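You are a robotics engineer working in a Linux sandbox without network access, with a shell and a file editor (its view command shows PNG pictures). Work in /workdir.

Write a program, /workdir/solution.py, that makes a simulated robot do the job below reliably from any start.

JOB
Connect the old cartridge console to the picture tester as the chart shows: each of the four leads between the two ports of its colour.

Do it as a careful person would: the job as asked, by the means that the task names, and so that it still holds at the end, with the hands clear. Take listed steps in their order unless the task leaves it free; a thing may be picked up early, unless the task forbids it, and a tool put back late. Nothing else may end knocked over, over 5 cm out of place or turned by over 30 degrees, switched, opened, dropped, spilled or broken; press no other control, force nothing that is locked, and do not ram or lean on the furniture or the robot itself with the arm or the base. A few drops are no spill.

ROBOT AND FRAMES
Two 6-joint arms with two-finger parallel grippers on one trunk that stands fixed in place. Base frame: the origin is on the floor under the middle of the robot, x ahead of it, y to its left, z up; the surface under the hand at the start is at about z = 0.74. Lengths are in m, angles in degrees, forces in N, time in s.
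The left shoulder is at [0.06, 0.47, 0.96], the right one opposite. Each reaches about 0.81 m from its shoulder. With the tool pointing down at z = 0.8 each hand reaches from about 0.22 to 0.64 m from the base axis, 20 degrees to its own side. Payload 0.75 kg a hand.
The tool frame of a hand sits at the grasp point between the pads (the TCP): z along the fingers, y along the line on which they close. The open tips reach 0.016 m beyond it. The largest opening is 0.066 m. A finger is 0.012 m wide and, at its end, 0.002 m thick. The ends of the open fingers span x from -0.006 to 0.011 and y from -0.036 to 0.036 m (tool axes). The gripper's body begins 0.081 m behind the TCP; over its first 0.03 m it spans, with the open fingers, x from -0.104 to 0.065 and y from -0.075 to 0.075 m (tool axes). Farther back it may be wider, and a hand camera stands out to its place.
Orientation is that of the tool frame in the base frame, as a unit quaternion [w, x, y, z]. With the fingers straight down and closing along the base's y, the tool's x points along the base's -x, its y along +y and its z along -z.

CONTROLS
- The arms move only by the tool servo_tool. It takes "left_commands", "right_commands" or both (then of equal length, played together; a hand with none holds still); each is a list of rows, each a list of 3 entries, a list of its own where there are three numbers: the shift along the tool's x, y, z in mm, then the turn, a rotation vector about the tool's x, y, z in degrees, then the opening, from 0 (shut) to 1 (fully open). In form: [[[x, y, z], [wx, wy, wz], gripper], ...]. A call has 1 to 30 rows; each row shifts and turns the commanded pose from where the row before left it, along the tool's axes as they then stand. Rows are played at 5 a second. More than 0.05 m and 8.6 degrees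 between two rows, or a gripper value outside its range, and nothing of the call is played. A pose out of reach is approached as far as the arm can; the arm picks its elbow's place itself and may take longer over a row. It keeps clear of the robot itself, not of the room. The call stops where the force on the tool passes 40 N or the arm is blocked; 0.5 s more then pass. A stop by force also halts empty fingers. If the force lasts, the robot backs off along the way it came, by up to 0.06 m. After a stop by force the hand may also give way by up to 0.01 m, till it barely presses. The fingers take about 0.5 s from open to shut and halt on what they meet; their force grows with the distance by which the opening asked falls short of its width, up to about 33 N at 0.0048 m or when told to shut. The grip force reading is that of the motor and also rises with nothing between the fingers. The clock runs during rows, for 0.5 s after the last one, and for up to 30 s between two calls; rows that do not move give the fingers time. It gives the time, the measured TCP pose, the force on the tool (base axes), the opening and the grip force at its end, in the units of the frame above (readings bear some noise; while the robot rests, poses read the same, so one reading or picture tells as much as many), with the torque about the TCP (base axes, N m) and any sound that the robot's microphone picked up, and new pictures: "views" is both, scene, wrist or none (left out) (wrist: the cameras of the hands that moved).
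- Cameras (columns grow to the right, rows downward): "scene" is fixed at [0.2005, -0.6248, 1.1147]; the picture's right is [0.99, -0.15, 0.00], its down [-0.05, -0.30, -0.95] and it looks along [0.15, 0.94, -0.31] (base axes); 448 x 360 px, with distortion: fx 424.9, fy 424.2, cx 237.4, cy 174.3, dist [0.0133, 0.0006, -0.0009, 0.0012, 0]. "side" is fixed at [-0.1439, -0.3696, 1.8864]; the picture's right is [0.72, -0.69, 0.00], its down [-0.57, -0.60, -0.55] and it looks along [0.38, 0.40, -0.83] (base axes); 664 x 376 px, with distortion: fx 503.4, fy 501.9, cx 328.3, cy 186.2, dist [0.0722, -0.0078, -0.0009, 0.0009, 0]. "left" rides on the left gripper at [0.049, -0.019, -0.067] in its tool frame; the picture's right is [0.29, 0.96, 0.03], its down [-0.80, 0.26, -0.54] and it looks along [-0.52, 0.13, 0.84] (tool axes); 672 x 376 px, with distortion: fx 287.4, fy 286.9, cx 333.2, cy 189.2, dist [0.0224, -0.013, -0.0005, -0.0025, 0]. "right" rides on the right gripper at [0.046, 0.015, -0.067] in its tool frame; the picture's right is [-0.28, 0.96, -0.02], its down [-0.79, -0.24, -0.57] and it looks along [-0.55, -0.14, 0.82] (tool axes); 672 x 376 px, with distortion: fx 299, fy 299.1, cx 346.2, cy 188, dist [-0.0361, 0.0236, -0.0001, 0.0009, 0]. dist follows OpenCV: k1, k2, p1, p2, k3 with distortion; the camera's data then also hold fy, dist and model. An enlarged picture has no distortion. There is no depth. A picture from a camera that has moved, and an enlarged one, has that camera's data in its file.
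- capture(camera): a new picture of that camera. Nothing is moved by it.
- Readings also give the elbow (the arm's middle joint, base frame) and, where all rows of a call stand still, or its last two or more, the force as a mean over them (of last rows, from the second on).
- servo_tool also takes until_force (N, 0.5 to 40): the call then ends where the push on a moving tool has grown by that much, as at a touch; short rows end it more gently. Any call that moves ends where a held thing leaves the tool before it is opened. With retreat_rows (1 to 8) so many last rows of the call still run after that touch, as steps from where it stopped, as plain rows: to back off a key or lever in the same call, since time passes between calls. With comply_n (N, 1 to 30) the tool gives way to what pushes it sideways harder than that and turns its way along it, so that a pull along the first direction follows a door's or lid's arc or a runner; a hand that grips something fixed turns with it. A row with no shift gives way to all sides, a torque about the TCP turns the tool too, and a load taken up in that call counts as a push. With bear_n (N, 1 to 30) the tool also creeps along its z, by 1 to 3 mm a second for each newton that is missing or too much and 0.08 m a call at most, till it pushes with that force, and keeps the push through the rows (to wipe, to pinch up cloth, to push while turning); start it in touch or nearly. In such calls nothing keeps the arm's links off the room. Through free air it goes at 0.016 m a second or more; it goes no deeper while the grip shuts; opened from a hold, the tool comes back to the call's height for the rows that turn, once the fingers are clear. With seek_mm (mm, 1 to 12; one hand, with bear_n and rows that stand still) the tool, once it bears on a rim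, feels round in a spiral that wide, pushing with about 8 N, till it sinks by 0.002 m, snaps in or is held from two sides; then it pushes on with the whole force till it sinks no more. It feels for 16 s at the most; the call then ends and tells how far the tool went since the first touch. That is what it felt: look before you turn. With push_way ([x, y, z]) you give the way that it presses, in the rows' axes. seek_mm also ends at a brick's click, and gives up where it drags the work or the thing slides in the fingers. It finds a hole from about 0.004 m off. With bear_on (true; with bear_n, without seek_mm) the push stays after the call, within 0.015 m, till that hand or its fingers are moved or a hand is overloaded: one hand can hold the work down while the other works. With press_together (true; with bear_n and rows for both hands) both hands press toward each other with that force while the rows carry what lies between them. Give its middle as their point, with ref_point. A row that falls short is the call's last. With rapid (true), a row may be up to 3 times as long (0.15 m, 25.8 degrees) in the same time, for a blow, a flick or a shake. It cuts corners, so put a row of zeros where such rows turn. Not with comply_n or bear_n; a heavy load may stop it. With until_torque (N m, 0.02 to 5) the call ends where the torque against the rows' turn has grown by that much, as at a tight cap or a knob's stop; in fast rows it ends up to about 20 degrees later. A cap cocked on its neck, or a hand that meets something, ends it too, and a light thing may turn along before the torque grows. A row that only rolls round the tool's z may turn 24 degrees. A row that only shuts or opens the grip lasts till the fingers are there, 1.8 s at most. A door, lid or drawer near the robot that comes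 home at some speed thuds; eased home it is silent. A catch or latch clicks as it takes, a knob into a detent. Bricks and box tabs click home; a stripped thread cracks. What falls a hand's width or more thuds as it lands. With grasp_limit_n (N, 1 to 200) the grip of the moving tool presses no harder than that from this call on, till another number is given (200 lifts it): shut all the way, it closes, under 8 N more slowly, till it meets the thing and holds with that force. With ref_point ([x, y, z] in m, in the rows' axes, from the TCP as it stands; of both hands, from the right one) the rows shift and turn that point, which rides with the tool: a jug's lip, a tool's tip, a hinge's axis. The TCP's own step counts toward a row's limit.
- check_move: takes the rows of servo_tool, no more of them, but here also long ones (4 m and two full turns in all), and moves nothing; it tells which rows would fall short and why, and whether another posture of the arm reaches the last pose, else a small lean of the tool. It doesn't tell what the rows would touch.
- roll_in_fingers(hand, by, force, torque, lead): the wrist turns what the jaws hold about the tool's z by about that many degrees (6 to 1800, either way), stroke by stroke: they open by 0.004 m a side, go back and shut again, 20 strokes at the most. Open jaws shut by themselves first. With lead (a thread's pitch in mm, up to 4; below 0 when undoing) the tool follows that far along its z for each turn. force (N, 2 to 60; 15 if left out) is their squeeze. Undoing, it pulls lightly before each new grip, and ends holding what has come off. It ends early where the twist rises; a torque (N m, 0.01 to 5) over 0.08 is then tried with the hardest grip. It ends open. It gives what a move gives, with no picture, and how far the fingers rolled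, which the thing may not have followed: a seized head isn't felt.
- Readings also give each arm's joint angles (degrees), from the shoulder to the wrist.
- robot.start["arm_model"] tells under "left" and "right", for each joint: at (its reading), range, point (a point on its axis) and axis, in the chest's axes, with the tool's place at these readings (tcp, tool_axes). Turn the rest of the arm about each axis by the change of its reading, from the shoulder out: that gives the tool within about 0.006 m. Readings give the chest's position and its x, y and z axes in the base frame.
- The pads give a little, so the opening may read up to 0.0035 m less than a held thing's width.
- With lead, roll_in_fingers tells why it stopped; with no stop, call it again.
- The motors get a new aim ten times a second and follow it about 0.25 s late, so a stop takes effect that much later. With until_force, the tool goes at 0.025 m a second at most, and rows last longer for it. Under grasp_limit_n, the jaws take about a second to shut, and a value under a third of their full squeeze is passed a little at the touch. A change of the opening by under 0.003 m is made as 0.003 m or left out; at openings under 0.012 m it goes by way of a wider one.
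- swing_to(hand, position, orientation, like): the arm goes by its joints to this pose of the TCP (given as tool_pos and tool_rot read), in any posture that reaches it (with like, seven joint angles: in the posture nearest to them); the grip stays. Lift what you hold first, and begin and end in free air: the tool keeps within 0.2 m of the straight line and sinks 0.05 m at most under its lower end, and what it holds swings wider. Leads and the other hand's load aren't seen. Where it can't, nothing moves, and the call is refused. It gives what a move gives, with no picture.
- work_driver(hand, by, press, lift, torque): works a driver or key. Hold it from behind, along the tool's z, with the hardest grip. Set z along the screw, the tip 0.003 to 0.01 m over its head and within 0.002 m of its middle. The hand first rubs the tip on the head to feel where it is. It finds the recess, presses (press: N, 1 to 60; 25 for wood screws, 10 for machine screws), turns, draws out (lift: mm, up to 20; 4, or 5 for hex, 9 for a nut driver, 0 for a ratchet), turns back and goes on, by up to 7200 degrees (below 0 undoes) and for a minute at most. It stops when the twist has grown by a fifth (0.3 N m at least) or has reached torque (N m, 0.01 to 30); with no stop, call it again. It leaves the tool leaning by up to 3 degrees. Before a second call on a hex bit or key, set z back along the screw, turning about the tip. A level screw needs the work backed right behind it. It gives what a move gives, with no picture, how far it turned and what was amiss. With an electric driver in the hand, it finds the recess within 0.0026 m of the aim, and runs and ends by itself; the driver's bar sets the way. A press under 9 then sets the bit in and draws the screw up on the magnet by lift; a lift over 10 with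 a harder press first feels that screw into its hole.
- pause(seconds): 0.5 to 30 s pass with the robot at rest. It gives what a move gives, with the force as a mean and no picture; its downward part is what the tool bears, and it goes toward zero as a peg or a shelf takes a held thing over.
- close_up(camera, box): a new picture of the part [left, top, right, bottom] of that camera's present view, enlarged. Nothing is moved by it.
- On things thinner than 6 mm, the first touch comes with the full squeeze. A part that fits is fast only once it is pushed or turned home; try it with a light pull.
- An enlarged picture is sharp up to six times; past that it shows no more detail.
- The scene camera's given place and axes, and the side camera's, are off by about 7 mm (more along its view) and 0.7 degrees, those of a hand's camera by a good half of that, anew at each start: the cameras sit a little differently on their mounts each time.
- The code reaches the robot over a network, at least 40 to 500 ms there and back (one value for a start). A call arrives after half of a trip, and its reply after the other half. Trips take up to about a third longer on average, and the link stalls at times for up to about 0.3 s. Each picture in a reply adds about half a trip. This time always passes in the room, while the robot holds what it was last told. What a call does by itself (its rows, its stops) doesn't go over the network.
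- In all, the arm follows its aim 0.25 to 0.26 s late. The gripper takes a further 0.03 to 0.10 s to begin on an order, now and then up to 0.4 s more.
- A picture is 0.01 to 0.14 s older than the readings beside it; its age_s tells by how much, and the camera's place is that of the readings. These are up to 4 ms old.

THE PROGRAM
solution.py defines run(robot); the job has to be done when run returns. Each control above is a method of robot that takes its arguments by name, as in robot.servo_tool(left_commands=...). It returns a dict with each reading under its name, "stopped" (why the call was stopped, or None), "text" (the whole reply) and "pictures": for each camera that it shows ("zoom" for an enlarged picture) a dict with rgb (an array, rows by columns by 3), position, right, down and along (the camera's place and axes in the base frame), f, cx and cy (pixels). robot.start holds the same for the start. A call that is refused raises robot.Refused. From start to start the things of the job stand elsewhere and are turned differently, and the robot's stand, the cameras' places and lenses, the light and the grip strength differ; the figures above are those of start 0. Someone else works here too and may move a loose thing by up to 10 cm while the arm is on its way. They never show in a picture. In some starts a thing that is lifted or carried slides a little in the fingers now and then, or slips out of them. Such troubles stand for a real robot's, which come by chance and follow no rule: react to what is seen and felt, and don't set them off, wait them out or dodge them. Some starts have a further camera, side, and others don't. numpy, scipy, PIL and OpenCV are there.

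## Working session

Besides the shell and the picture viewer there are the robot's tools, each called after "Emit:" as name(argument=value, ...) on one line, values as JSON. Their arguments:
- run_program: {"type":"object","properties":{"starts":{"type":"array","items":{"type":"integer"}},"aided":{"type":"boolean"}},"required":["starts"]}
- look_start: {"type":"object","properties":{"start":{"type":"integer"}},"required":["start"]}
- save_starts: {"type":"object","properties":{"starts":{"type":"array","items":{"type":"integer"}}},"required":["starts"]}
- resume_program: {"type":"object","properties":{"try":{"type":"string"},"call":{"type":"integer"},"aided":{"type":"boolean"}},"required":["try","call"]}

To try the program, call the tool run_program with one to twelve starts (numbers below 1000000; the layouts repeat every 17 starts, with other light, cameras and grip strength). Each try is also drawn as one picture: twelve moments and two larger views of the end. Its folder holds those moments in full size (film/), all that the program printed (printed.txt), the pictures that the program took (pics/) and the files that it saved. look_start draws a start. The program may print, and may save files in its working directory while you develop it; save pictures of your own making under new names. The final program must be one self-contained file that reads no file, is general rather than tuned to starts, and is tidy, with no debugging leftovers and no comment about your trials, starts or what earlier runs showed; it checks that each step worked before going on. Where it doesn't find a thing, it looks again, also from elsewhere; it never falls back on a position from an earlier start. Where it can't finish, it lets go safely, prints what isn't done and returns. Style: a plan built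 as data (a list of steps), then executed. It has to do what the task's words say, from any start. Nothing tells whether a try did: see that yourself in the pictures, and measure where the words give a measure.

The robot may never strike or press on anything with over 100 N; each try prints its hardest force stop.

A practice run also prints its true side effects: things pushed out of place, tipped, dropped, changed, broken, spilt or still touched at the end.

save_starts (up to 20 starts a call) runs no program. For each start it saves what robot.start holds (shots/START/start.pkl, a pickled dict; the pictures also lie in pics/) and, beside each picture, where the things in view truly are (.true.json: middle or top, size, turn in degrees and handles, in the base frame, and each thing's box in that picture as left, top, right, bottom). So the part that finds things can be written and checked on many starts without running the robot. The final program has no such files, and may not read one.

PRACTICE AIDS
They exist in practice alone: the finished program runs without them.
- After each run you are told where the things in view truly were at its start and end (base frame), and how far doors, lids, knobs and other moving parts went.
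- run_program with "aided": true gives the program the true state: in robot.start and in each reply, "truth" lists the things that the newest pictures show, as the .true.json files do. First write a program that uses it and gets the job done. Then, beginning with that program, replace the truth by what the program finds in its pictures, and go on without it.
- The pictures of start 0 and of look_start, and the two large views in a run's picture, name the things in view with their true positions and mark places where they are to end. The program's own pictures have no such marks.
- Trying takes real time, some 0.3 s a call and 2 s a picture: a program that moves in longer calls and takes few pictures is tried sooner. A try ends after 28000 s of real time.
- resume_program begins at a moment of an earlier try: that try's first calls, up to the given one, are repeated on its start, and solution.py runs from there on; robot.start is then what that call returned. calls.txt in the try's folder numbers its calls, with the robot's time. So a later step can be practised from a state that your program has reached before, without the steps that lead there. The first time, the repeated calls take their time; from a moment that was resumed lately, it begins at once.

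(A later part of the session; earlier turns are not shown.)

```bash
cd /workdir && cat mk.sh && cat src/a_head.py && cat src/d_hand.py
```

```text
#!/bin/bash
cd /workdir; cat src/a_head.py src/b_vision.py src/c_find.py src/d_hand.py src/e_job.py src/f_run.py src/dv.py src/spy.py ${1:-dev/wrap.py} > solution.py; python3 -m py_compile solution.py
"""Connect the cartridge console to the picture tester with the four coloured leads.

The right hand serves the tester and the left hand the console. A hand measures fingertips, plug
and port with its own camera, so the errors of the arm's readings cancel out.
Lengths are in metres unless multiplied by MM.
"""
from collections import namedtuple
from contextlib import suppress
from itertools import combinations, product

import cv2
import numpy as np
from scipy.spatial.transform import Rotation

MM = 1e-3
X, Y, Z = np.eye(3)

HAND_FOR = {"tester": "right", "console": "left"}
# Ports along each front panel, in mm to the left of its middle.
PORTS = {"tester": {"white": 72, "red": 32, "yellow": -14, "black": -72},
         "console": {"black": 70, "yellow": 10, "white": -30, "red": -70}}
RING, RING_INSIDE, HOLE, BLACK_RING = 8.52 * MM, 5.38 * MM, 4.68 * MM, 9.02 * MM
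PORT_HEIGHT = 35 * MM
# Mixes of R, G and B in which each colour is brighter than its surroundings.
CHANNEL = {"red": (1, -1, 0), "yellow": (.5, .5, -1), "white": (.1, .3, .6), "black": (-.8, -.2, 0)}

# A plug's frame lies at its shoulder, with x along the metal barrel.
RADIUS = 6.03 * MM
BARREL = dict.fromkeys(CHANNEL, 7.85 * MM) | {"black": 9.55 * MM}
PLUG_WIDTH = (7.5 * MM, 11.2 * MM)       # what the gripper may read when shut on a plug
# Distances behind the shoulder, and the plug's radius there.
PROFILE = MM * np.array([[0, 27, 31, 31.5, 41], [6.03, 6.03, 5, 4.1, 2.6]])
# Edges of a fingertip in mm: their two ends, and the side on which the finger is not.
FINGER_EDGES = [((6, 2, 14), (10.8, 10.4, -8), (1, 1, 0)), ((5, 0.7, 16), (-5, 0.7, 16), (0, 0, 1)),
                ((-6.5, 1.3, 14), (-10.3, 1.3, -8), (-1, 0, 0))]

SURFACE = 0.74       # rough height of the table, good enough to aim a camera
TILT = 35            # lean of the hand over a plug, at which its camera sees the port
TRAVEL_HEIGHT = 0.86
TRIES, ROUNDS = 2, 2


class Setback(Exception):
    """A step did not work out and may be tried again."""


# ---------------------------------------------------------------- geometry

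def unit(v):
    return v / np.linalg.norm(v, axis=-1, keepdims=True)


def rotation(vector):
    return cv2.Rodrigues(np.array(vector, float))[0]


def turn(axis, degrees):
    return rotation(axis * np.radians(degrees))


def rotation_vector(R):
    return Rotation.from_matrix(R).as_rotvec()


def angle_about(axis, a, b):
    """The turn about axis, in radians, that carries direction a to direction b."""
    return np.arctan2(axis @ np.cross(a, b), a @ b - (a @ axis) * (b @ axis))


class Pose:
    """A frame: its origin p and its axes, the columns of R."""

    def __init__(self, p=(0, 0, 0), R=np.eye(3)):
        self.p, self.R = np.array(p, float), R

    def __matmul__(self, other):
        return Pose(self.at(other.p), self.R @ other.R)

    def at(self, points):
        return self.p + np.asarray(points) @ self.R.T

    def local(self, points):
        return (np.asarray(points) - self.p) @ self.R

    def inverse(self):
        return Pose(-self.p @ self.R, self.R.T)

    def moved(self, shift, spin=(0, 0, 0)):
        return Pose(self.p + shift, rotation(spin) @ self.R)

    def way_to(self, other):
        return np.r_[other.p - self.p, rotation_vector(other.R @ self.R.T)]

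    def level(self):
        """The upright frame with the same origin and heading."""
        return Pose(self.p, rotation(Z * angle_about(Z, X, self.R[:, 0])))


class Chain:
    """Kinematics of one arm, with the elbow up and the wrist bent the positive way."""

    JOINTS = [0, 1, 3, 4, 5, 6]

    def __init__(self, model, chest):
        self.home = np.radians(model["at"])[self.JOINTS]
        self.limits = np.radians(model["range"])[self.JOINTS]
        self.axes = unit(np.array(model["axis"], float)[self.JOINTS])
        self.points = np.array(model["point"])[self.JOINTS] + chest
        self.tool = Pose(model["tcp"] + chest, rotation(rotation_vector(np.transpose(model["tool_axes"]))))
        self.zero = self.posture(np.zeros(6))

    def posture(self, q):
        """The tool's pose, the joints' axes and a point on each."""
        link, axes, points = Pose(), [], []
        for axis, point, angle in zip(self.axes, self.points, q - self.home):
            axes.append(link.R @ axis)
            points.append(link.at(point))
            R = rotation(axis * angle)
            link = link @ Pose(point - R @ point, R)
        return link @ self.tool, np.array(axes), np.array(points)

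    def pose(self, q):
        return self.posture(q)[0]

    def jacobian(self, q, point):
        """Shift and turn of a point of the tool for each radian of each joint."""
        tool, axes, points = self.posture(q)
        return np.c_[np.cross(axes, tool.at(point) - points), axes].T

    def joints(self, pose):
        """Joint angles for a pose; beyond reach, those of the stretched arm."""
        tool, axes, (base, shoulder, elbow, _, wrist, _) = self.zero
        goal = pose.at(tool.local(wrist))
        q = np.zeros(6)
        q[0] = angle_about(axes[0], wrist - base, goal - base)
        span = rotation(-axes[0] * q[0]) @ (goal - base) + base - shoulder
        upper, fore = elbow - shoulder, wrist - elbow
        bend = (span @ span - upper @ upper - fore @ fore) / (2 * np.linalg.norm(upper) * np.linalg.norm(fore))
        q[2] = np.arccos(np.clip(bend, -1, 1)) - angle_about(axes[2], upper, fore)
        q[1] = angle_about(axes[1], upper + rotation(axes[2] * q[2]) @ fore, span)
        rest = pose.R @ tool.R.T
        for axis, angle in zip(axes[:3], q):
            rest = rotation(-axis * angle) @ rest
        q[4] = np.arccos(np.clip(axes[5] @ rest @ axes[5], -1, 1))
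        q[3] = angle_about(axes[3], rotation(axes[4] * q[4]) @ axes[5], rest @ axes[5])
        rest = rotation(-axes[4] * q[4]) @ rotation(-axes[3] * q[3]) @ rest
        q[5] = angle_about(axes[5], axes[4], rest @ axes[4])
        return q

    def leeway(self, pose):
        """Degrees left to the nearest joint limit, straight elbow or straight wrist."""
        q = self.joints(pose)
        lowest = np.maximum(self.limits[:, 0], np.radians([-180, -180, 25, -180, 8, -180]))
        return np.degrees(min(*(q - lowest), *(self.limits[:, 1] - q)))


# Corners of the gripper in the tool frame: fingers, rail, camera and the bracket opposite it.
GRIPPER = MM * np.array([*product((-6, 6), (-15, 15), (16,)), *product((-17, 17), (-26, 26), (-15,)),
                         *product((-27, 27), (-38, 38), (-45,)),
                         *product((-30, 30), (-76, -50, -25, 0, 25, 50, 76), (-67, -95)),
                         *product((45, 69), (-30, 30), (-64,)), *product((-65, -102), (-25, 25), (-92,)),
                         *product((-114,), (-25, 25), (-114,))])
ROBOT_PLATE = np.array([[-1, -1, 0], [0.18, 1, 0.838]])
# A device and the chart behind it, in the frame of the device's panel.
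DEVICE_BOX = np.array([[0, -0.11, -0.1], [0.3, 0.11, 0.052]])
PLUG_BOX = np.array([[-0.045, -0.003, -0.1], [0, 0.003, 0.003]])


def box_distance(points, box):
    """Distance of each point from a box, negative inside it."""
    beyond = np.maximum(box[0] - points, points - box[1])
    return np.linalg.norm(np.maximum(beyond, 0), axis=-1) + np.minimum(beyond.max(-1), 0)


def grip_pose(tilt, roll=0, flip=0):
    """The tool's pose in the frame of a plug that it takes from the table."""
    R = turn(Y, -tilt) @ turn(X, 180) @ turn(Z, flip)
    corners = MM * np.array([[-6, 0, 16], [6, 0, 16]]) @ R.T
    place = [-10 * MM - corners[:, 0].max(), 0, -RADIUS - corners[:, 2].min()]
    return Pose(R=turn(X, roll)) @ Pose(place, R)


# ---------------------------------------------------------------- moving a hand

def raised(pose):
    """The pose, lifted if need be till the gripper clears the devices and the robot's plate."""
    return pose.moved(Z * max(0, TRAVEL_HEIGHT - pose.at(GRIPPER)[:, 2].min()))


class Hand:
    """One arm with its gripper and camera. aim is the commanded pose, pose the measured one."""

    STIFFNESS = np.array([64, 240, 250, 62, 110, 8])                # N m / rad
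    PLAY = np.radians([0.15, 0.55, 0.35, 0.2, 0.2, 0.2])            # lag of a joint from friction

    def __init__(self, robot, side):
        self.robot, self.side = robot, side
        self.outward = 1 if side == "left" else -1
        self.chain = Chain(robot.start["arm_model"][side], np.array(robot.start["chest position"]))
        self.mount = np.zeros(3)
        self.opening = 1.0
        self.sounds = []
        self.lag = np.zeros(6)
        self.read(robot.start)
        self.aim = self.pose
        self.view = Picture(robot.start["pictures"][side], self.mount)
        self.view.camera = self.pose.inverse() @ self.view.camera

    def read(self, reply):
        w, *xyz = reply[self.side + "_tool_rot"]
        self.pose = Pose(reply[self.side + "_tool_pos"], Rotation.from_quat([*xyz, w]).as_matrix())
        self.q = np.radians(reply[self.side + "_joint angles"])[Chain.JOINTS]
        self.force = np.array(reply[self.side + "_contact_force"])
        self.width = reply[self.side + "_gripper_width"]
        if reply.get("heard"):
            self.sounds.append(str(reply["heard"]))

    def heard(self, sound):
        return any(sound in text for text in self.sounds)

    def play(self, poses):
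        """Pass through the poses, one row each."""
        for first in range(0, len(poses), 30):
            rows = []
            for pose in poses[first:first + 30]:
                step = self.aim.inverse() @ pose
                shift, spin = np.round(step.p / MM, 1), np.round(np.degrees(rotation_vector(step.R)), 2)
                rows.append([shift.tolist(), spin.tolist(), self.opening])
                before = self.chain.joints(self.aim)
                self.aim = self.aim @ Pose(shift * MM, rotation(np.radians(spin)))
                self.lag = np.clip(self.lag + self.chain.joints(self.aim) - before, -self.PLAY, self.PLAY)
            reply = self.robot.servo_tool(**{self.side + "_commands": rows})
            self.read(reply)
            if reply["stopped"] or "out of reach" in reply["text"]:
                self.aim = self.pose
                raise Setback(f"the {self.side} arm stopped: {reply['stopped'] or 'out of reach'}")

    def glide(self, goal, pace=0.025, rest=0):
        way = self.aim.way_to(goal)
        count = int(max(np.linalg.norm(way[:3]) / pace, np.linalg.norm(way[3:]) / 0.12)) + 1
        self.play([self.aim.moved(*np.split(way * (i + 1) / count, 2)) for i in range(count)] + [goal] * rest)

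    def travel(self, goal):
        """Go up, across and down."""
        if raised(self.aim).p[2] > self.aim.p[2] + 0.005:
            self.glide(raised(self.aim))
        end = self.chain.joints(raised(goal))
        for q in np.linspace(self.q, end, int(np.abs(end - self.q)[:5].max() / 0.6) + 2)[1:]:
            pose = raised(self.chain.pose(q))
            *xyz, w = Rotation.from_matrix(pose.R).as_quat().tolist()
            reply = self.robot.swing_to(hand=self.side, position=pose.p.tolist(), orientation=[w, *xyz],
                                        like=np.insert(np.degrees(q), 2, 0).tolist())
            self.lag = np.clip(q - self.q, -self.PLAY, self.PLAY)
            self.read(reply)
            self.aim = self.pose if reply["stopped"] else pose
            if reply["stopped"]:
                raise Setback(f"the {self.side} arm stopped: {reply['stopped']}")
        if self.aim.p[2] > goal.p[2] + 0.002:
            self.glide(goal)

    def nudge(self, point, way, pace=0.025):
        """Shift and turn a point of the tool by a little, taking up the joints' play."""
        q = self.chain.joints(self.aim)
        weights = np.repeat([1 / (0.15 * MM), 1 / np.radians(0.7)], 3)
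        J = self.chain.jacobian(q, point) * weights[:, None]
        step = np.linalg.solve(J.T @ J + np.diag(0.02 / self.PLAY ** 2), J.T @ (way * weights))
        step += (np.sign(step) * self.PLAY - self.lag) * np.minimum(1, np.abs(step) / np.radians(0.1))
        self.turn_joints(step, pace)

    def press(self, point, force):
        """Press with a point of the tool by so much more force."""
        self.turn_joints(force @ self.chain.jacobian(self.q, point)[:3] / self.STIFFNESS)

    def turn_joints(self, step, pace=0.025):
        q = self.chain.joints(self.aim)
        self.glide(self.aim.moved(*np.split(self.chain.pose(q).way_to(self.chain.pose(q + step)), 2)), pace)

    def settle(self, goal, part=Pose(), within=2 * MM, tries=5):
        """Bring a part of the tool to the goal by the readings; within may differ along the goal's axes."""
        for _ in range(tries):
            way = (self.pose @ part).way_to(goal)
            if np.linalg.norm(way[:3] @ goal.R / within) < 1 and np.linalg.norm(way[3:]) < np.radians(1.5):
                return
            self.nudge(part.p, way)

    def touch_down(self, goal):
        """Sink toward the goal and on, till the table is felt."""
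        self.settle(goal.moved(Z * 0.016))
        forces = []
        for _ in range(14):
            before = self.pose.p[2]
            way = self.pose.way_to(goal)
            way[2] = -3 * MM
            self.nudge(np.zeros(3), way)
            forces.append(self.force[2])
            say('     sink', mm(self.pose.p - goal.p), ff(self.force, 0))  #DEV
            if before - self.pose.p[2] < 1.2 * MM and forces[-1] > np.median(forces[:3]) + 3:
                return
        raise Setback("the table is not where it should be")

    def grip(self, opening):
        self.opening = opening
        self.play([self.aim])

    def shoot(self, points=None):
        """A picture, enlarged to show just these points."""
        low, high = np.zeros(2), self.view.size
        if points is not None:
            pixels = self.view.project(self.pose.local(points))
            low = np.clip(pixels.min(0), 0, self.view.size - 64)
            high = np.clip(pixels.max(0), low + 64, self.view.size)
        reply = self.robot.close_up(camera=self.side, box=[int(value) for value in (*low, *high)])
        return Picture(reply["pictures"]["zoom"], self.mount)

    def look(self, points=None):
        picture = self.shoot(points)
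        for finger in finger_hulls(self.width):
            picture.hide(self.pose.at(finger))
        return picture

    def calibrate(self):
        """Tell from the fingertips how the camera sits on its bracket."""
        picture = self.shoot()
        fingers = find_fingers(picture, self.pose, self.width)
        if fingers:
            self.mount = (self.pose.p - fingers.p) @ picture.camera.R
            self.view.camera.p = self.view.camera.at(self.mount)

    def watch(self, point, distance, heading, tilt):
        """Go where the camera has the point between the fingertips, leaning as nearly so as it can."""
        spot = self.view.camera.p + unit(15 * MM * (X + Z) - self.view.camera.p) * distance
        for less, swerve in product((0, 10, 20, 30), (0, 25, -25, 50, -50)):
            pose = raised(Pose(point, facing(heading + swerve, tilt - less)) @ Pose(-spot))
            if self.chain.leeway(pose) > 5:
                return self.travel(pose)
        raise Setback("no place to look from")

    def park(self):
        self.travel(Pose([0.34, 0.52 * self.outward, 0.98], facing(90 * self.outward, 0)))


def facing(heading, tilt):
    """The tool's axes with its camera side toward the heading and its fingers tilted that way."""
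    return turn(Z, heading) @ turn(Y, -tilt) @ turn(X, 180)
```

```bash
cd /workdir && cat src/e_job.py src/f_run.py
```

```text
# ---------------------------------------------------------------- the job

class Station:
    """One device, the hand that serves it, and what is known of its four plugs."""

    def __init__(self, robot, device):
        self.device = device
        self.hand = Hand(robot, HAND_FOR[device])
        self.other = None
        self.panel = None
        self.lying = {}          # colour: where the plug was last seen on the table
        self.seated = set()
        self.held = None         # the held plug in the tool frame

    def port(self, colour):
        return self.panel @ Pose(Y * PORTS[self.device][colour] * MM)

    def lying_height(self):
        return self.panel.p[2] - PORT_HEIGHT + RADIUS

    # ------------------------------------------------------------ looking

    def see_panel(self, guess, reach):
        picture = self.hand.look()
        if self.held:
            picture.hide((self.hand.pose @ self.held).at(plug_hull(0.04)))
        panel = find_panel(picture, self.device, guess, reach)
        note('panel', self, picture, panel)  #DEV
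        self.panel = panel or self.panel
        return panel

    def seek_panel(self):
        hand = self.hand
        middle = self.panel.p if self.panel else np.array([0.44, 0.16 * hand.outward, SURFACE + PORT_HEIGHT])
        for ahead, aside in ((0, 0), (0.03, 0.12), (0.03, -0.12), (0.1, 0), (-0.06, 0)):
            guess = Pose(middle + (ahead, aside * hand.outward, 0))
            hand.watch(guess.p, 0.28, 0, 60)
            if not hand.mount.any() and not self.held:
                hand.calibrate()
            if hand.mount.any() and self.see_panel(guess, 0.17):
                hand.watch(self.panel.p, 0.19, 0, 50)
                if self.see_panel(self.panel, 0.04):
                    return
        raise Setback(f"the {self.device} is not to be seen")

    def look_at_table(self):
        """A picture in which the devices and the plugs in them are disregarded."""
        picture = self.hand.look()
        for station in (self, self.other):
            picture.hide(station.panel.level().at(list(product((0.012, 0.25), (-0.095, 0.095), (-0.03, 0.045)))))
            for colour in station.seated:
                picture.hide(station.port(colour).at(list(product((-0.04, 0), (-0.012, 0.012), (0,)))))
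        return picture

    def survey(self, colours):
        """Look for plugs from above, from more places if need be. Gives the last picture."""
        hand, missing = self.hand, set(colours)
        places = [(*self.lying[colour].p[:2], 0.27) for colour in colours if colour in self.lying]
        places += [(self.panel.p[0] + ahead, self.panel.p[1] + aside * hand.outward, 0.32)
                   for ahead, aside in ((-0.1, 0.13), (-0.1, 0.25), (-0.1, 0), (-0.18, 0.1), (-0.02, 0.2))]
        for *place, distance in places:
            centre = np.r_[place, self.lying_height()]
            hand.watch(centre, distance, 90 * hand.outward, 25)
            picture = self.look_at_table()
            for colour in sorted(missing):
                plug = find_plug(picture, colour, centre, 0.16)
                note('survey', self, picture, plug, colour)  #DEV
                if plug:
                    self.lying[colour] = plug.level()
                    missing.remove(colour)
            if not missing:
                return picture
        raise Setback(f"no {' or '.join(sorted(missing))} plug is to be seen")

    def see_lying(self, colour, reach):
        plug = self.lying[colour]
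        picture = self.look_at_table()
        plug = find_plug(picture, colour, plug.p, reach)
        note('lying', self, picture, plug, colour)  #DEV
        if not plug:
            raise Setback("the plug is not where it was")
        self.lying[colour] = plug.level()
        return self.lying[colour]

    def see_held(self, colour, reach):
        """Measure how the plug sits in the fingers."""
        hand, outline = self.hand, plug_outline(colour, 11 * MM)
        guess = hand.pose @ self.held
        span = (-11 * MM - reach, 9 * MM + reach)
        picture = hand.look(guess.at(list(product(span, span, (0,)))))
        wide = reach > 3 * MM
        start = search(picture, outline, guess, reach, np.arange(0.88, 1.13, 0.04) if wide else (1,),
                       (-6, 0, 6) if wide else (0,))
        fit = refine(picture, outline, start, guess, np.repeat([0.02, 0.15], 3))
        note('held', self, picture, fit, colour)  #DEV
        if fit.share > 0.6 and fit.count > 30:
            self.held = hand.pose.inverse() @ fit.pose
            return True
        return False

    def see_port(self, colour):
        """Measure the panel again from close by."""
        hand, outline = self.hand, panel_outline(self.device)
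        port = self.port(colour)
        picture = hand.look(port.at(list(product((-0.015, 0.01), (-0.075, 0.075), (0,)))))
        picture.hide((hand.pose @ self.held).at(plug_hull(0.04)))
        start = search(picture, outline, self.panel, 6 * MM, (0.96, 1, 1.04))
        for other in self.seated:
            picture.hide(start.at(plug_hull(0.04) + Y * PORTS[self.device][other] * MM))
        fit = refine(picture, outline, start, self.panel, np.array([0.01, 0.01, 0.01, 0.01, 0.01, 0.01]))
        note('port', self, picture, fit, colour)  #DEV
        if fit.share < 0.5 or fit.count < 30:
            raise Setback("the port is not where it was")
        self.panel = fit.pose

    # ------------------------------------------------------------ taking a plug

    def clearance(self, pose):
        """The gripper's distance from the robot, the devices and the plugs in them."""
        points = pose.at(GRIPPER)
        gaps = [box_distance(points, ROBOT_PLATE) + 0.015]
        for station in (self, self.other):
            gaps.append(box_distance(station.panel.level().local(points), DEVICE_BOX))
            gaps += [box_distance(station.port(colour).local(points), PLUG_BOX) for colour in station.seated]
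        return np.min(gaps)

    def reachable(self, pose):
        return min(self.hand.chain.leeway(pose), self.hand.chain.leeway(raised(pose))) > 4

    def working_grip(self, plug, margin=0.018):
        """A grip on a lying plug in which it can go straight to its port, if there is room for one."""
        for roll in (0, 8, -8, 14, -14):
            grip = grip_pose(TILT, roll)
            if self.clearance(plug @ grip) > margin and self.reachable(plug @ grip):
                return grip
        return None

    def any_grip(self, plug):
        """The grip with the most room round it."""
        options = []
        for tilt, roll, flip in product((0, 15, -15, 30, -30), (0, 8, -8, 16, -16, 24, -24, 30, -30), (0, 180)):
            grip = grip_pose(tilt, roll, flip)
            room = min(self.clearance(plug @ grip), 0.02) / MM
            options.append((room - 0.3 * abs(roll) - 0.1 * abs(tilt) - flip / 90, room, grip))
        for _, room, grip in sorted(options, key=lambda option: -option[0]):
            if room > -5 and self.reachable(plug @ grip):
                return grip
        raise Setback("there is no room to grip the plug")

    def take(self, colour, grip):
        hand = self.hand
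        hand.travel((self.lying[colour] @ grip).moved(Z * 0.065))
        goal = self.see_lying(colour, 0.04) @ grip
        hand.settle(goal.moved(Z * 0.025), within=4 * MM)
        goal = self.see_lying(colour, 0.015) @ grip
        hand.grip(0.36)
        hand.touch_down(goal)
        note('down', self, goal, grip, colour)  #DEV
        hand.grip(0)
        note('shut', self)  #DEV
        if hand.width > PLUG_WIDTH[1]:
            # Another lead lies alongside: close above it.
            higher = hand.pose.moved(Z * 3.5 * MM)
            hand.grip(0.36)
            hand.settle(higher, within=MM)
            hand.grip(0)
            note('shut', self)  #DEV
        if not PLUG_WIDTH[0] < hand.width < PLUG_WIDTH[1]:
            raise Setback("the fingers did not close on the plug alone")
        self.held = grip.inverse()
        hand.glide(hand.pose.moved(Z * 0.05 - self.lying[colour].R[:, 0] * 0.01))

    def set_aside(self, colour, picture):
        """Put the held plug on a bare part of the table where there is room for a working grip."""
        plug = self.lying[colour]
        far = self.other.port(colour) if colour in self.other.seated else self.other.lying.get(colour, self.other.panel)
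        slack = max(0.55, np.linalg.norm(plug.p - far.p) - 0.01)

        def cost(option):
            place, clutter = option
            way = plug.way_to(place)
            drag = max(0, np.linalg.norm(place.p - far.p) - slack)
            return 2 * clutter + np.linalg.norm(way[:3]) + 0.05 * abs(way[5]) + 5 * drag

        grip = self.held.inverse()
        for place, clutter in sorted(bare_places(picture, colour, plug.p), key=cost):
            if (self.clearance(place @ grip) > 0.02 and self.working_grip(place, 0.03)
                    and self.reachable(place @ grip)):
                break
        else:
            raise Setback("there is no bare place for the plug")
        note('lay', self, picture, place, colour, clutter)  #DEV
        self.lying[colour] = place
        self.put_down(place)

    def put_down(self, place):
        goal = place @ self.held.inverse()
        self.hand.travel(goal.moved(Z * 0.03))
        self.hand.touch_down(goal)
        self.let_go()

    def let_go(self):
        hand = self.hand
        hand.glide(hand.pose)
        hand.grip(max(hand.opening, 0.36))
        self.held = None
        hand.glide(raised(hand.pose))
        hand.grip(1.0)

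    def fetch(self, colour):
        """Get the plug into a working grip, moving it to a better place first if need be."""
        for _ in range(3):
            picture = self.survey([colour])
            grip = self.working_grip(self.lying[colour])
            if grip:
                return self.take(colour, grip)
            self.take(colour, self.any_grip(self.lying[colour]))
            self.set_aside(colour, picture)
        raise Setback("the plug does not stay where it can be gripped")

    # ------------------------------------------------------------ plugging it in

    def tip(self, colour):
        return self.held @ Pose(X * BARREL[colour])

    def offset(self, colour):
        """The plug's tip as seen from the mouth of its port."""
        return self.port(colour).local((self.hand.pose @ self.tip(colour)).p)

    def line_up(self, colour, offset, roll):
        """The pose of the plug's tip at an offset in mm from its port."""
        return self.port(colour) @ Pose(np.multiply(offset, MM), turn(X, roll))

    def approach(self, colour):
        """Bring the plug in front of its port. Gives the roll about the plug that suits the arm."""
        hand = self.hand

        def comfort(roll):
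            poses = [self.line_up(colour, offset, roll) @ self.tip(colour).inverse()
                     for offset in ((-30, 0, 80), (-12, 0, 0), (25, 0, 0))]
            room = box_distance(poses[1].at(GRIPPER), ROBOT_PLATE).min() / MM
            return min(20, *map(hand.chain.leeway, poses)) + min(room, 5) - 0.3 * abs(roll)

        for _ in range(2):
            roll = max(range(-20, 21, 5), key=comfort)
            hand.travel(self.line_up(colour, (-30, 0, 80), roll) @ self.tip(colour).inverse())
            if self.see_panel(self.panel, 0.03):
                break
            self.seek_panel()
        else:
            raise Setback("the port is not to be seen")
        if not self.see_held(colour, 9 * MM):
            raise Setback("the plug does not sit right in the fingers")
        note('roll', self, roll, comfort(roll))  #DEV
        hand.settle(self.line_up(colour, (-12, 0, 4), roll), self.tip(colour), 3 * MM)
        self.see_held(colour, MM)
        self.see_port(colour)
        return roll

    def enter(self, colour, roll):
        """Put the tip into the port, feeling round if it meets the rim. Gives the force before touch."""
        hand = self.hand
        for aside, up in ((0, 0), (0, 2), (0, -2), (0, 0), (0, 4), (0, -4), (2, 0), (-2, 0)):
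            for _ in range(3):
                hand.settle(self.line_up(colour, (-3, aside, up), roll), self.tip(colour), MM * np.array([2, 0.6, 0.6]), 8)
                self.see_port(colour)
                if np.linalg.norm(self.offset(colour)[1:] / MM - (aside, up)) < 0.9:
                    break
            tip, axis = self.tip(colour), self.panel.R[:, 0]
            for _ in range(6):
                depth = self.offset(colour)[0] / MM
                if depth > -0.7:
                    break
                hand.nudge(tip.p, (hand.pose @ tip).way_to(self.line_up(colour, (depth + 1.5, aside, up), roll)))
                note('adv', self, colour)  #DEV
            idle = hand.force
            for _ in range(2):
                hand.press(tip.p, axis * 3.5)
                note('feel', self, colour)  #DEV
            self.see_held(colour, 2 * MM)
            self.see_port(colour)
            if self.offset(colour)[0] > 0.9 * MM:
                return idle
            hand.press(tip.p, axis * -7)
            hand.nudge(tip.p, np.r_[axis * -3 * MM, 0, 0, 0])
        raise Setback("the plug does not find its port")

    def push_home(self, colour, idle):
        hand = self.hand
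        tip = self.tip(colour)
        for force in np.arange(7, 30, 1.2):
            if hand.heard("snap"):
                return
            if self.offset(colour)[0] > BARREL[colour] + 4 * MM:
                break
            wanted = self.panel.level().R @ (force, 0, -max(0, force - 12) * 0.6)
            hand.press(tip.p, 0.7 * (wanted - (idle - hand.force)))
            note('push %.0f' % force, self, colour)  #DEV
        raise Setback("the plug does not snap in")

    def connect(self, colour):
        self.fetch(colour)
        roll = self.approach(colour)
        self.hand.sounds.clear()
        self.push_home(colour, self.enter(colour, roll))
        note('seated', self, colour)  #DEV
        self.let_go()
        self.seated.add(colour)
        self.hand.park()

    def inspect(self):
        """Look at the panel, and count as seated only the plugs that are seen right home."""
        self.seek_panel()
        picture = self.hand.look(self.panel.at(list(product((-0.05, 0.01), (-0.09, 0.09), (0,)))))
        for colour in sorted(self.seated):
            port, outline = self.port(colour), plug_outline(colour, 40 * MM)
            fit = refine(picture, outline, search(picture, outline, port, 8 * MM), port, np.repeat([0.003, 0.02], 3))
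            note('inspect', self, picture, fit, colour)  #DEV
            if fit.count < 25 or port.local(fit.pose.p)[0] < -4 * MM:
                self.seated.remove(colour)
        self.hand.park()

    def rest(self):
        self.hand.park()

    def explore(self):
        self.seek_panel()
        self.hand.park()

    def count_plugs(self):
        self.survey(CHANNEL)
        self.hand.park()

    def recover(self, colour):
        """Put a held plug back where it lay and get the hand clear."""
        hand = self.hand
        try:
            if self.held and hand.width > PLUG_WIDTH[0]:
                if np.linalg.norm(self.offset(colour)) < 0.02:
                    hand.glide(hand.pose.moved(self.panel.R[:, 0] * -0.025), 0.005)
                self.put_down(self.lying[colour])
        finally:
            self.let_go()
            hand.park()


# ---------------------------------------------------------------- the plan

Step = namedtuple("Step", "action station colour", defaults=[None])


def execute(robot, plan):
    for action, station, colour in plan:
        for _ in range(TRIES):
            TAG[0] = f"{station.device} {colour or action.__name__}"; say('==', TAG[0], 't=%.0f' % robot.t)  #DEV
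            try:
                action(station, colour) if colour else action(station)
                break
            except (Setback, robot.Refused) as trouble:
                print(f"{action.__name__} {station.device} {colour or ''}: {trouble}")
                say(f'  #{robot.n} SETBACK', trouble)  #DEV
                with suppress(Setback, robot.Refused):
                    station.recover(colour)


def connections(stations):
    """The plugs still to go in. Those right before a panel come first, as other leads will cover that place."""
    def distance(step):
        plug = step.station.lying.get(step.colour)
        return np.linalg.norm(plug.p - step.station.panel.at(X * -0.02)) if plug else np.inf

    return sorted((Step(Station.connect, station, colour) for station in stations
                   for colour in CHANNEL if colour not in station.seated), key=distance)


def run(robot):
    stations = tester, console = [Station(robot, device) for device in HAND_FOR]
    tester.other, console.other = console, tester
    execute(robot, [Step(action, station) for action in (Station.rest, Station.explore) for station in stations])
    if tester.panel and console.panel:
        execute(robot, [Step(Station.count_plugs, station) for station in stations])
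        for _ in range(ROUNDS):
            plan = connections(stations)
            if plan:
                execute(robot, plan + [Step(Station.inspect, station) for station in stations])
    for step in connections(stations):
        print(f"Not done: the {step.colour} lead is not connected to the {step.station.device}.")
```

```bash
cd /workdir && cat src/b_vision.py src/c_find.py
```

```text
# ---------------------------------------------------------------- fitting outlines to pictures

Edge = namedtuple("Edge", "colour points along outward")
Fit = namedtuple("Fit", "pose share count")


class Picture:
    """An undistorted picture, with the camera's place corrected by mount (camera axes)."""

    def __init__(self, shot, mount):
        self.rgb = shot["rgb"].astype(np.float32)
        self.size = np.array(self.rgb.shape[1::-1])
        self.f, self.centre = shot["f"], np.array([shot["cx"], shot["cy"]])
        R = rotation(rotation_vector(np.c_[shot["right"], shot["down"], shot["along"]]))
        self.camera = Pose(shot["position"] + R @ mount, R)
        self.clear = np.pad(np.ones(self.size[::-1] - 6, np.float32), 3)
        self.gradients = {}

    def project(self, points):
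        local = self.camera.local(points)
        return local[..., :2] / np.maximum(local[..., 2:], MM) * self.f + self.centre

    def hide(self, points):
        """Disregard the part of the picture that a convex thing covers."""
        corners = np.clip(self.project(points), -5000, 5000).round().astype(np.int32)
        cv2.fillConvexPoly(self.clear, cv2.convexHull(corners), 0)

    def sees(self, points):
        pixels = self.project(points)
        return sample(self.clear, pixels.reshape(-1, *pixels.shape[-2:])).reshape(pixels.shape[:-1]) == 1

    def gradient(self, colour, blur):
        """The gradient of a colour's channel without smooth shading, in units of the picture's noise."""
        if (colour, blur) not in self.gradients:
            channel = self.rgb @ np.float32(CHANNEL[colour])
            band = cv2.GaussianBlur(channel, (0, 0), blur) - cv2.GaussianBlur(channel, (0, 0), 3 * blur)
            slope = np.dstack(np.gradient(band)[::-1])
            self.gradients[colour, blur] = slope / (3 * np.median(np.linalg.norm(slope, axis=2)) + 0.3 / blur)
        return self.gradients[colour, blur]

    def direction(self, colour, blur):
        """The gradient's direction, fading out where there is no edge."""
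        slope = self.gradient(colour, blur)
        return slope / np.sqrt(1 + np.sum(slope ** 2, 2, keepdims=True))

    def trace(self, edge):
        """An edge's pixels and its outward normals there."""
        pixels = self.project(edge.points)
        normals = unit(self.project(edge.points + edge.along * 1e-4) - pixels)[..., ::-1] * (1, -1)
        outward = self.project(edge.points + edge.outward * 1e-4) - pixels
        return pixels, normals * np.sign(np.sum(normals * outward, -1, keepdims=True))


def sample(image, pixels, interpolation=cv2.INTER_LINEAR):
    return cv2.remap(image, pixels.astype(np.float32), None, interpolation)



def panel_outline(device):
    """The rings round the ports. A panel's frame has x into the device and z up."""
    angles = np.linspace(0, 2 * np.pi, 48, endpoint=False)[:, None]

    def edges(pose, eye):
        outward = np.cos(angles) * pose.R[:, 1] + np.sin(angles) * pose.R[:, 2]
        along = np.roll(outward, 12, 0)
        for colour, place in PORTS[device].items():
            middle = pose.at(Y * place * MM)
            yield Edge(colour, middle + outward * (BLACK_RING if colour == "black" else RING), along, outward)
            if colour != "black":
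                inside = middle + outward * (HOLE if colour == "white" else RING_INSIDE)
                yield Edge(colour, inside[::2], along[::2], -outward[::2])
    return edges


def plug_outline(colour, length):
    """A plug's shoulder and so much of its two sides."""
    behind = np.linspace(1.5 * MM, length, 24)[:, None]
    radius = np.interp(behind, *PROFILE)
    angles = np.radians(np.linspace(-60, 60, 17))[:, None]

    def edges(pose, eye):
        axis = pose.R[:, 0]
        side = np.cross(axis, eye - pose.p)
        sine = radius / np.linalg.norm(side)
        side = unit(side)
        top = np.cross(side, axis)
        for sign in (1, -1):
            outward = sign * side * np.sqrt(1 - sine ** 2) + top * sine
            yield Edge(colour, pose.p - behind * axis + radius * outward, axis, outward)
        yield Edge(colour, pose.p + (RADIUS - 0.4 * MM) * (np.cos(angles) * top + np.sin(angles) * side),
                   np.cos(angles) * side - np.sin(angles) * top, axis)
    return edges


def finger_outline(width):
    """The ends of both fingers, in the tool frame."""
    def edges(pose, eye):
        for sign in (1, -1):
            for start, end, outward in FINGER_EDGES:
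                line = np.linspace(start, end, 16) * MM + Y * width / 2
                points = pose.at(line * (1, sign, 1))
                yield Edge("black", points, unit(points[1] - points[0]), pose.R @ np.multiply(outward, (1, sign, 1)))
    return edges


def finger_hulls(width):
    """Corners of each finger in the tool frame."""
    finger = MM * np.array([(6.5, 0, 16.5), (6.5, 2, 16.5), (-6.5, 0, 16.5), (20, 0, -45), (20, 25, -45),
                            (-17, 0, -45), (-17, 25, -45)]) + Y * width / 2
    return finger, finger * (1, -1, 1)


def plug_hull(length):
    """Points round so much of a plug, in its frame."""
    rim = np.array([turn(X, degrees) @ Y for degrees in range(0, 360, 20)])
    return np.vstack([rim * 4.5 * MM + X * 6 * MM, rim * 6.4 * MM, rim * 6.4 * MM - X * length])


def agreement(picture, edge, shifts=np.zeros((1, 2)), blur=1.5):
    """How well the picture's gradients match an edge, for each shift in pixels."""
    pixels, normals = picture.trace(edge)
    found = sample(picture.direction(edge.colour, blur), pixels[:, None] + shifts)
    return -np.einsum("psk,pk->s", found, normals)


def search(picture, outline, guess, reach, scales=(1,), turns=(0,)):
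    """The guess, shifted by up to reach, scaled and turned in the picture so that it matches best."""
    camera = picture.camera
    sight = guess.p - camera.p
    pixel = sight @ camera.R[:, 2] / picture.f
    blur = max(1.5, round(reach / pixel / 25))
    steps = np.linspace(-1, 1, int(reach / pixel / blur) * 2 + 1) * reach / pixel
    shifts = np.array(list(product(steps, steps)))
    matches = []
    for scale, degrees in product(scales, turns):
        pose = Pose(camera.p + sight * scale, turn(unit(sight), degrees) @ guess.R)
        scores = sum(agreement(picture, edge, shifts, blur) for edge in outline(pose, camera.p))
        matches.append((scores.max(), pose.moved(camera.R[:, :2] @ shifts[scores.argmax()] * pixel * scale)))
    return max(matches, key=lambda match: match[0])[1]


def nearest_edges(picture, edge, reach, blur):
    """Where the picture has an edge near each point of the given one, its normal and its weight."""
    pixels, normals = picture.trace(edge)
    steps = np.arange(-reach - 0.5, reach + 0.51, 0.5)
    slopes = sample(picture.gradient(edge.colour, blur), pixels[:, None] + steps[:, None] * normals[:, None],
                    cv2.INTER_CUBIC)
    fall = -np.einsum("psk,pk->ps", slopes, normals)
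    square = fall > 0.85 * np.linalg.norm(slopes, axis=2)
    peaks = (fall[:, 1:-1] >= fall[:, :-2]) & (fall[:, 1:-1] > fall[:, 2:]) & square[:, 1:-1]
    best = np.argmax(fall[:, 1:-1] * peaks * np.exp(-0.5 * (steps[1:-1] / reach) ** 2), 1) + 1
    before, peak, after = (fall[np.arange(len(fall)), best + i] for i in (-1, 0, 1))
    offsets = steps[best] + np.clip(0.25 * (before - after) / np.minimum(before - 2 * peak + after, -1e-6), -1, 1)
    return pixels + offsets[:, None] * normals, normals, np.clip(peak - 0.6, 0, 1) * peaks.any(1)


def refine(picture, outline, pose, guess, spread):
    """Fit an outline to the edges near it. spread is how far the pose may lie from the guess."""
    eye = picture.camera.p

    def points(pose):
        return np.vstack([edge.points for edge in outline(pose, eye)])

    def errors(pose):
        return np.r_[np.sum((picture.project(points(pose)) - found) * normals, 1), guess.way_to(pose) / spread]

    enlarged = np.linalg.norm(pose.p - eye) / picture.f < 0.17 * MM
    for reach, blur in [(9, 2)] * int(enlarged) + [(4, 1.5), (2.5, 1), (2, 1)]:
        parts = [nearest_edges(picture, edge, reach, blur) for edge in outline(pose, eye)]
        found, normals, weights = map(np.concatenate, zip(*parts))
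        visible = picture.sees(points(pose))
        for tolerance in reach / np.arange(1, 5):
            error = errors(pose)
            J = np.array([errors(pose.moved(step[:3], step[3:])) - error for step in np.eye(6) * 1e-6]) / 1e-6
            trust = np.r_[weights * visible / (1 + (error[:-6] / tolerance) ** 2) ** 2, np.ones(6)]
            pose = pose.moved(*np.split(-np.linalg.solve(J * trust @ J.T, J * trust @ error), 2))
    good = visible & (weights > 0.3) & (np.abs(errors(pose)[:-6]) < 1.5)
    DBG.update(xy=picture.project(points(pose)), good=good, visible=visible, err=errors(pose)[:-6], found=found, normals=normals)  #DEV
    return Fit(pose, good.sum() / max(visible.sum(), 1), good.sum())


# ---------------------------------------------------------------- finding things

def level_grid(centre, reach, step):
    line = np.arange(-round(reach / step), round(reach / step) + 1) * step
    return centre + line[:, None, None] * X + line[None, :, None] * Y


def peaks(scores, count):
    """Rows and columns of the highest local maxima."""
    places = np.argwhere((scores >= cv2.dilate(scores, np.ones((9, 9)))) & (scores > 0))
    return sorted(map(tuple, places), key=lambda place: -scores[place])[:count]


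def find_fingers(picture, tool, width):
    outline = finger_outline(width)
    start = search(picture, outline, tool, 12 * MM, np.arange(0.85, 1.16, 0.03))
    fit = refine(picture, outline, start, tool, np.repeat([0.02, 0.005], 3))
    return fit.pose if fit.share > 0.65 else None


def find_panel(picture, device, guess, reach):
    """A device's front panel: pairs of rings suggest poses, and all four rings confirm one."""
    eye, outline = picture.camera.p, panel_outline(device)
    pixel = picture.camera.local(guess.p)[2] / picture.f
    blur = max(1, round(MM / pixel))
    grid = level_grid(guess.p, reach + 0.075, 1.2 * MM)
    matches = dict.fromkeys(CHANNEL, 0)
    for edge in outline(guess, eye):
        ring = edge._replace(points=edge.points - edge.points.mean(0) + guess.p)
        for point, normal in zip(ring.points[::2], picture.trace(ring)[1][::2]):
            found = sample(picture.direction(edge.colour, blur), picture.project(grid + point - guess.p))
            matches[edge.colour] -= found @ normal
    rings = [(PORTS[device][colour] * MM, grid[place]) for colour in matches for place in peaks(matches[colour], 12)]
    poses = []
    for (first, a), (second, b) in combinations(rings, 2):
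        if first != second:
            across = (b - a) / (second - first)
            scale = np.linalg.norm(across)
            if abs(scale - 1) < 0.2 and across[1] > 0.6 * scale:
                poses.append(Pose(eye + (a - first * across - eye) / scale, rotation(Z * angle_about(Z, Y, across))))
    poses.sort(key=lambda pose: -sum(agreement(picture, edge, blur=blur + 0.5)[0] for edge in outline(pose, eye)))
    fits = [refine(picture, outline, pose, pose, np.repeat([0.03, 0.04], 3)) for pose in poses[:4]]
    DBG.update(fits=fits)  #DEV
    fits = [fit for fit in fits if fit.share > 0.55 and fit.count > 70]
    return max(fits, key=lambda fit: fit.count).pose if fits else None


def top_view(picture, grid):
    """The colours at the points of a level millimetre grid, and those of the ground round them."""
    rgb = sample(picture.rgb, np.clip(picture.project(grid), 0, picture.size - 1))
    return rgb, cv2.medianBlur(rgb.astype(np.uint8), 45)


def likeness(colour, rgb, ground):
    """From 0 to 1, how much pixels look like this colour on this ground."""
    red, green, blue = np.moveaxis(np.log((rgb + 8) / (ground + 8.0)), -1, 0)
    value = {"red": (red - green) / 0.7, "yellow": (green - blue) / 0.6, "white": blue / 0.3, "black": -red / 0.5}
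    return np.clip(2 * value[colour] - 0.7, 0, 1)


def find_plug(picture, colour, centre, reach):
    """A plug that lies on the table within reach of centre."""
    grid = level_grid(centre, reach + 0.04, MM)
    rgb, ground = top_view(picture, grid)
    like = np.where(picture.sees(grid), likeness(colour, rgb, ground), 0.3).astype(np.float32)
    border = cv2.morphologyEx(np.log(ground + np.float32(8)), cv2.MORPH_GRADIENT, np.ones((15, 15))).max(2)
    headings = [turn(Z, degrees) for degrees in range(0, 360, 10)]
    scores = []
    for R in headings:
        ahead, aside, _ = np.moveaxis(level_grid(np.zeros(3), 0.045, MM) @ R / MM, -1, 0)
        parts = [(0.85, -30, 0, 0, 5), (0.15, -45, -32, 0, 1.5),
                 (-0.5, -30, 0, 8, 11), (-0.3, 1, 18, 0, 6), (-0.3, -45, -36, 4, 8)]
        kernel = 0
        for weight, back, front, inner, outer in parts:
            inside = (ahead > back) & (ahead < front) & (np.abs(aside) >= inner) & (np.abs(aside) < outer)
            kernel = kernel + weight * inside / inside.sum()
        scores.append(cv2.filter2D(like, -1, kernel))
    best = (np.max(scores, 0) - np.clip(border - 0.15, 0, 0.12)) * picture.sees(grid)
    outline, fits = plug_outline(colour, 38 * MM), []
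    for place in peaks(best - 0.5, 4):
        guess = Pose(grid[place], headings[np.argmax([score[place] for score in scores])])
        start = search(picture, outline, guess, 8 * MM, (0.88, 0.94, 1, 1.06, 1.12), (-5, 0, 5))
        fit = refine(picture, outline, start, guess, np.array([0.02, 0.02, 0.008, 0.03, 0.03, 0.3]))
        fits.append((fit.count / 100 + best[place], fit.pose, fit.count, best[place], dict(DBG)))
    DBG.update(fits=fits)  #DEV
    fits = [fit for fit in fits if fit[0] > 1.15]
    return max(fits, key=lambda fit: fit[0])[1] if fits else None


def bare_places(picture, colour, centre):
    """Poses near centre where a plug would lie on the table clear of the other leads."""
    grid = level_grid(centre, 0.2, MM)
    rgb, ground = top_view(picture, grid)
    tint = np.diff(np.log(ground + 8.0), axis=2)
    off_table = np.abs(tint - np.median(tint[170:230, 170:230], (0, 1))).sum(2) > 0.15
    leads = np.max([likeness(other, rgb, ground) for other in CHANNEL if other != colour], 0) > 0.6
    taken = np.float32(leads | off_table | ~picture.sees(grid))
    for degrees in range(-120, 121, 20):
        R = turn(Z, degrees)
        ahead, aside, _ = np.moveaxis(level_grid(np.zeros(3), 0.045, MM) @ R / MM, -1, 0)
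        footprint = (np.abs(ahead + 15) < 26) & (np.abs(aside) < 18)
        clutter = cv2.filter2D(taken, -1, footprint / footprint.sum())
        for place, share in zip(grid[40:-40:8, 40:-40:8].reshape(-1, 3), clutter[40:-40:8, 40:-40:8].ravel()):
            if share < 0.2:
                yield Pose(place, R), share
```

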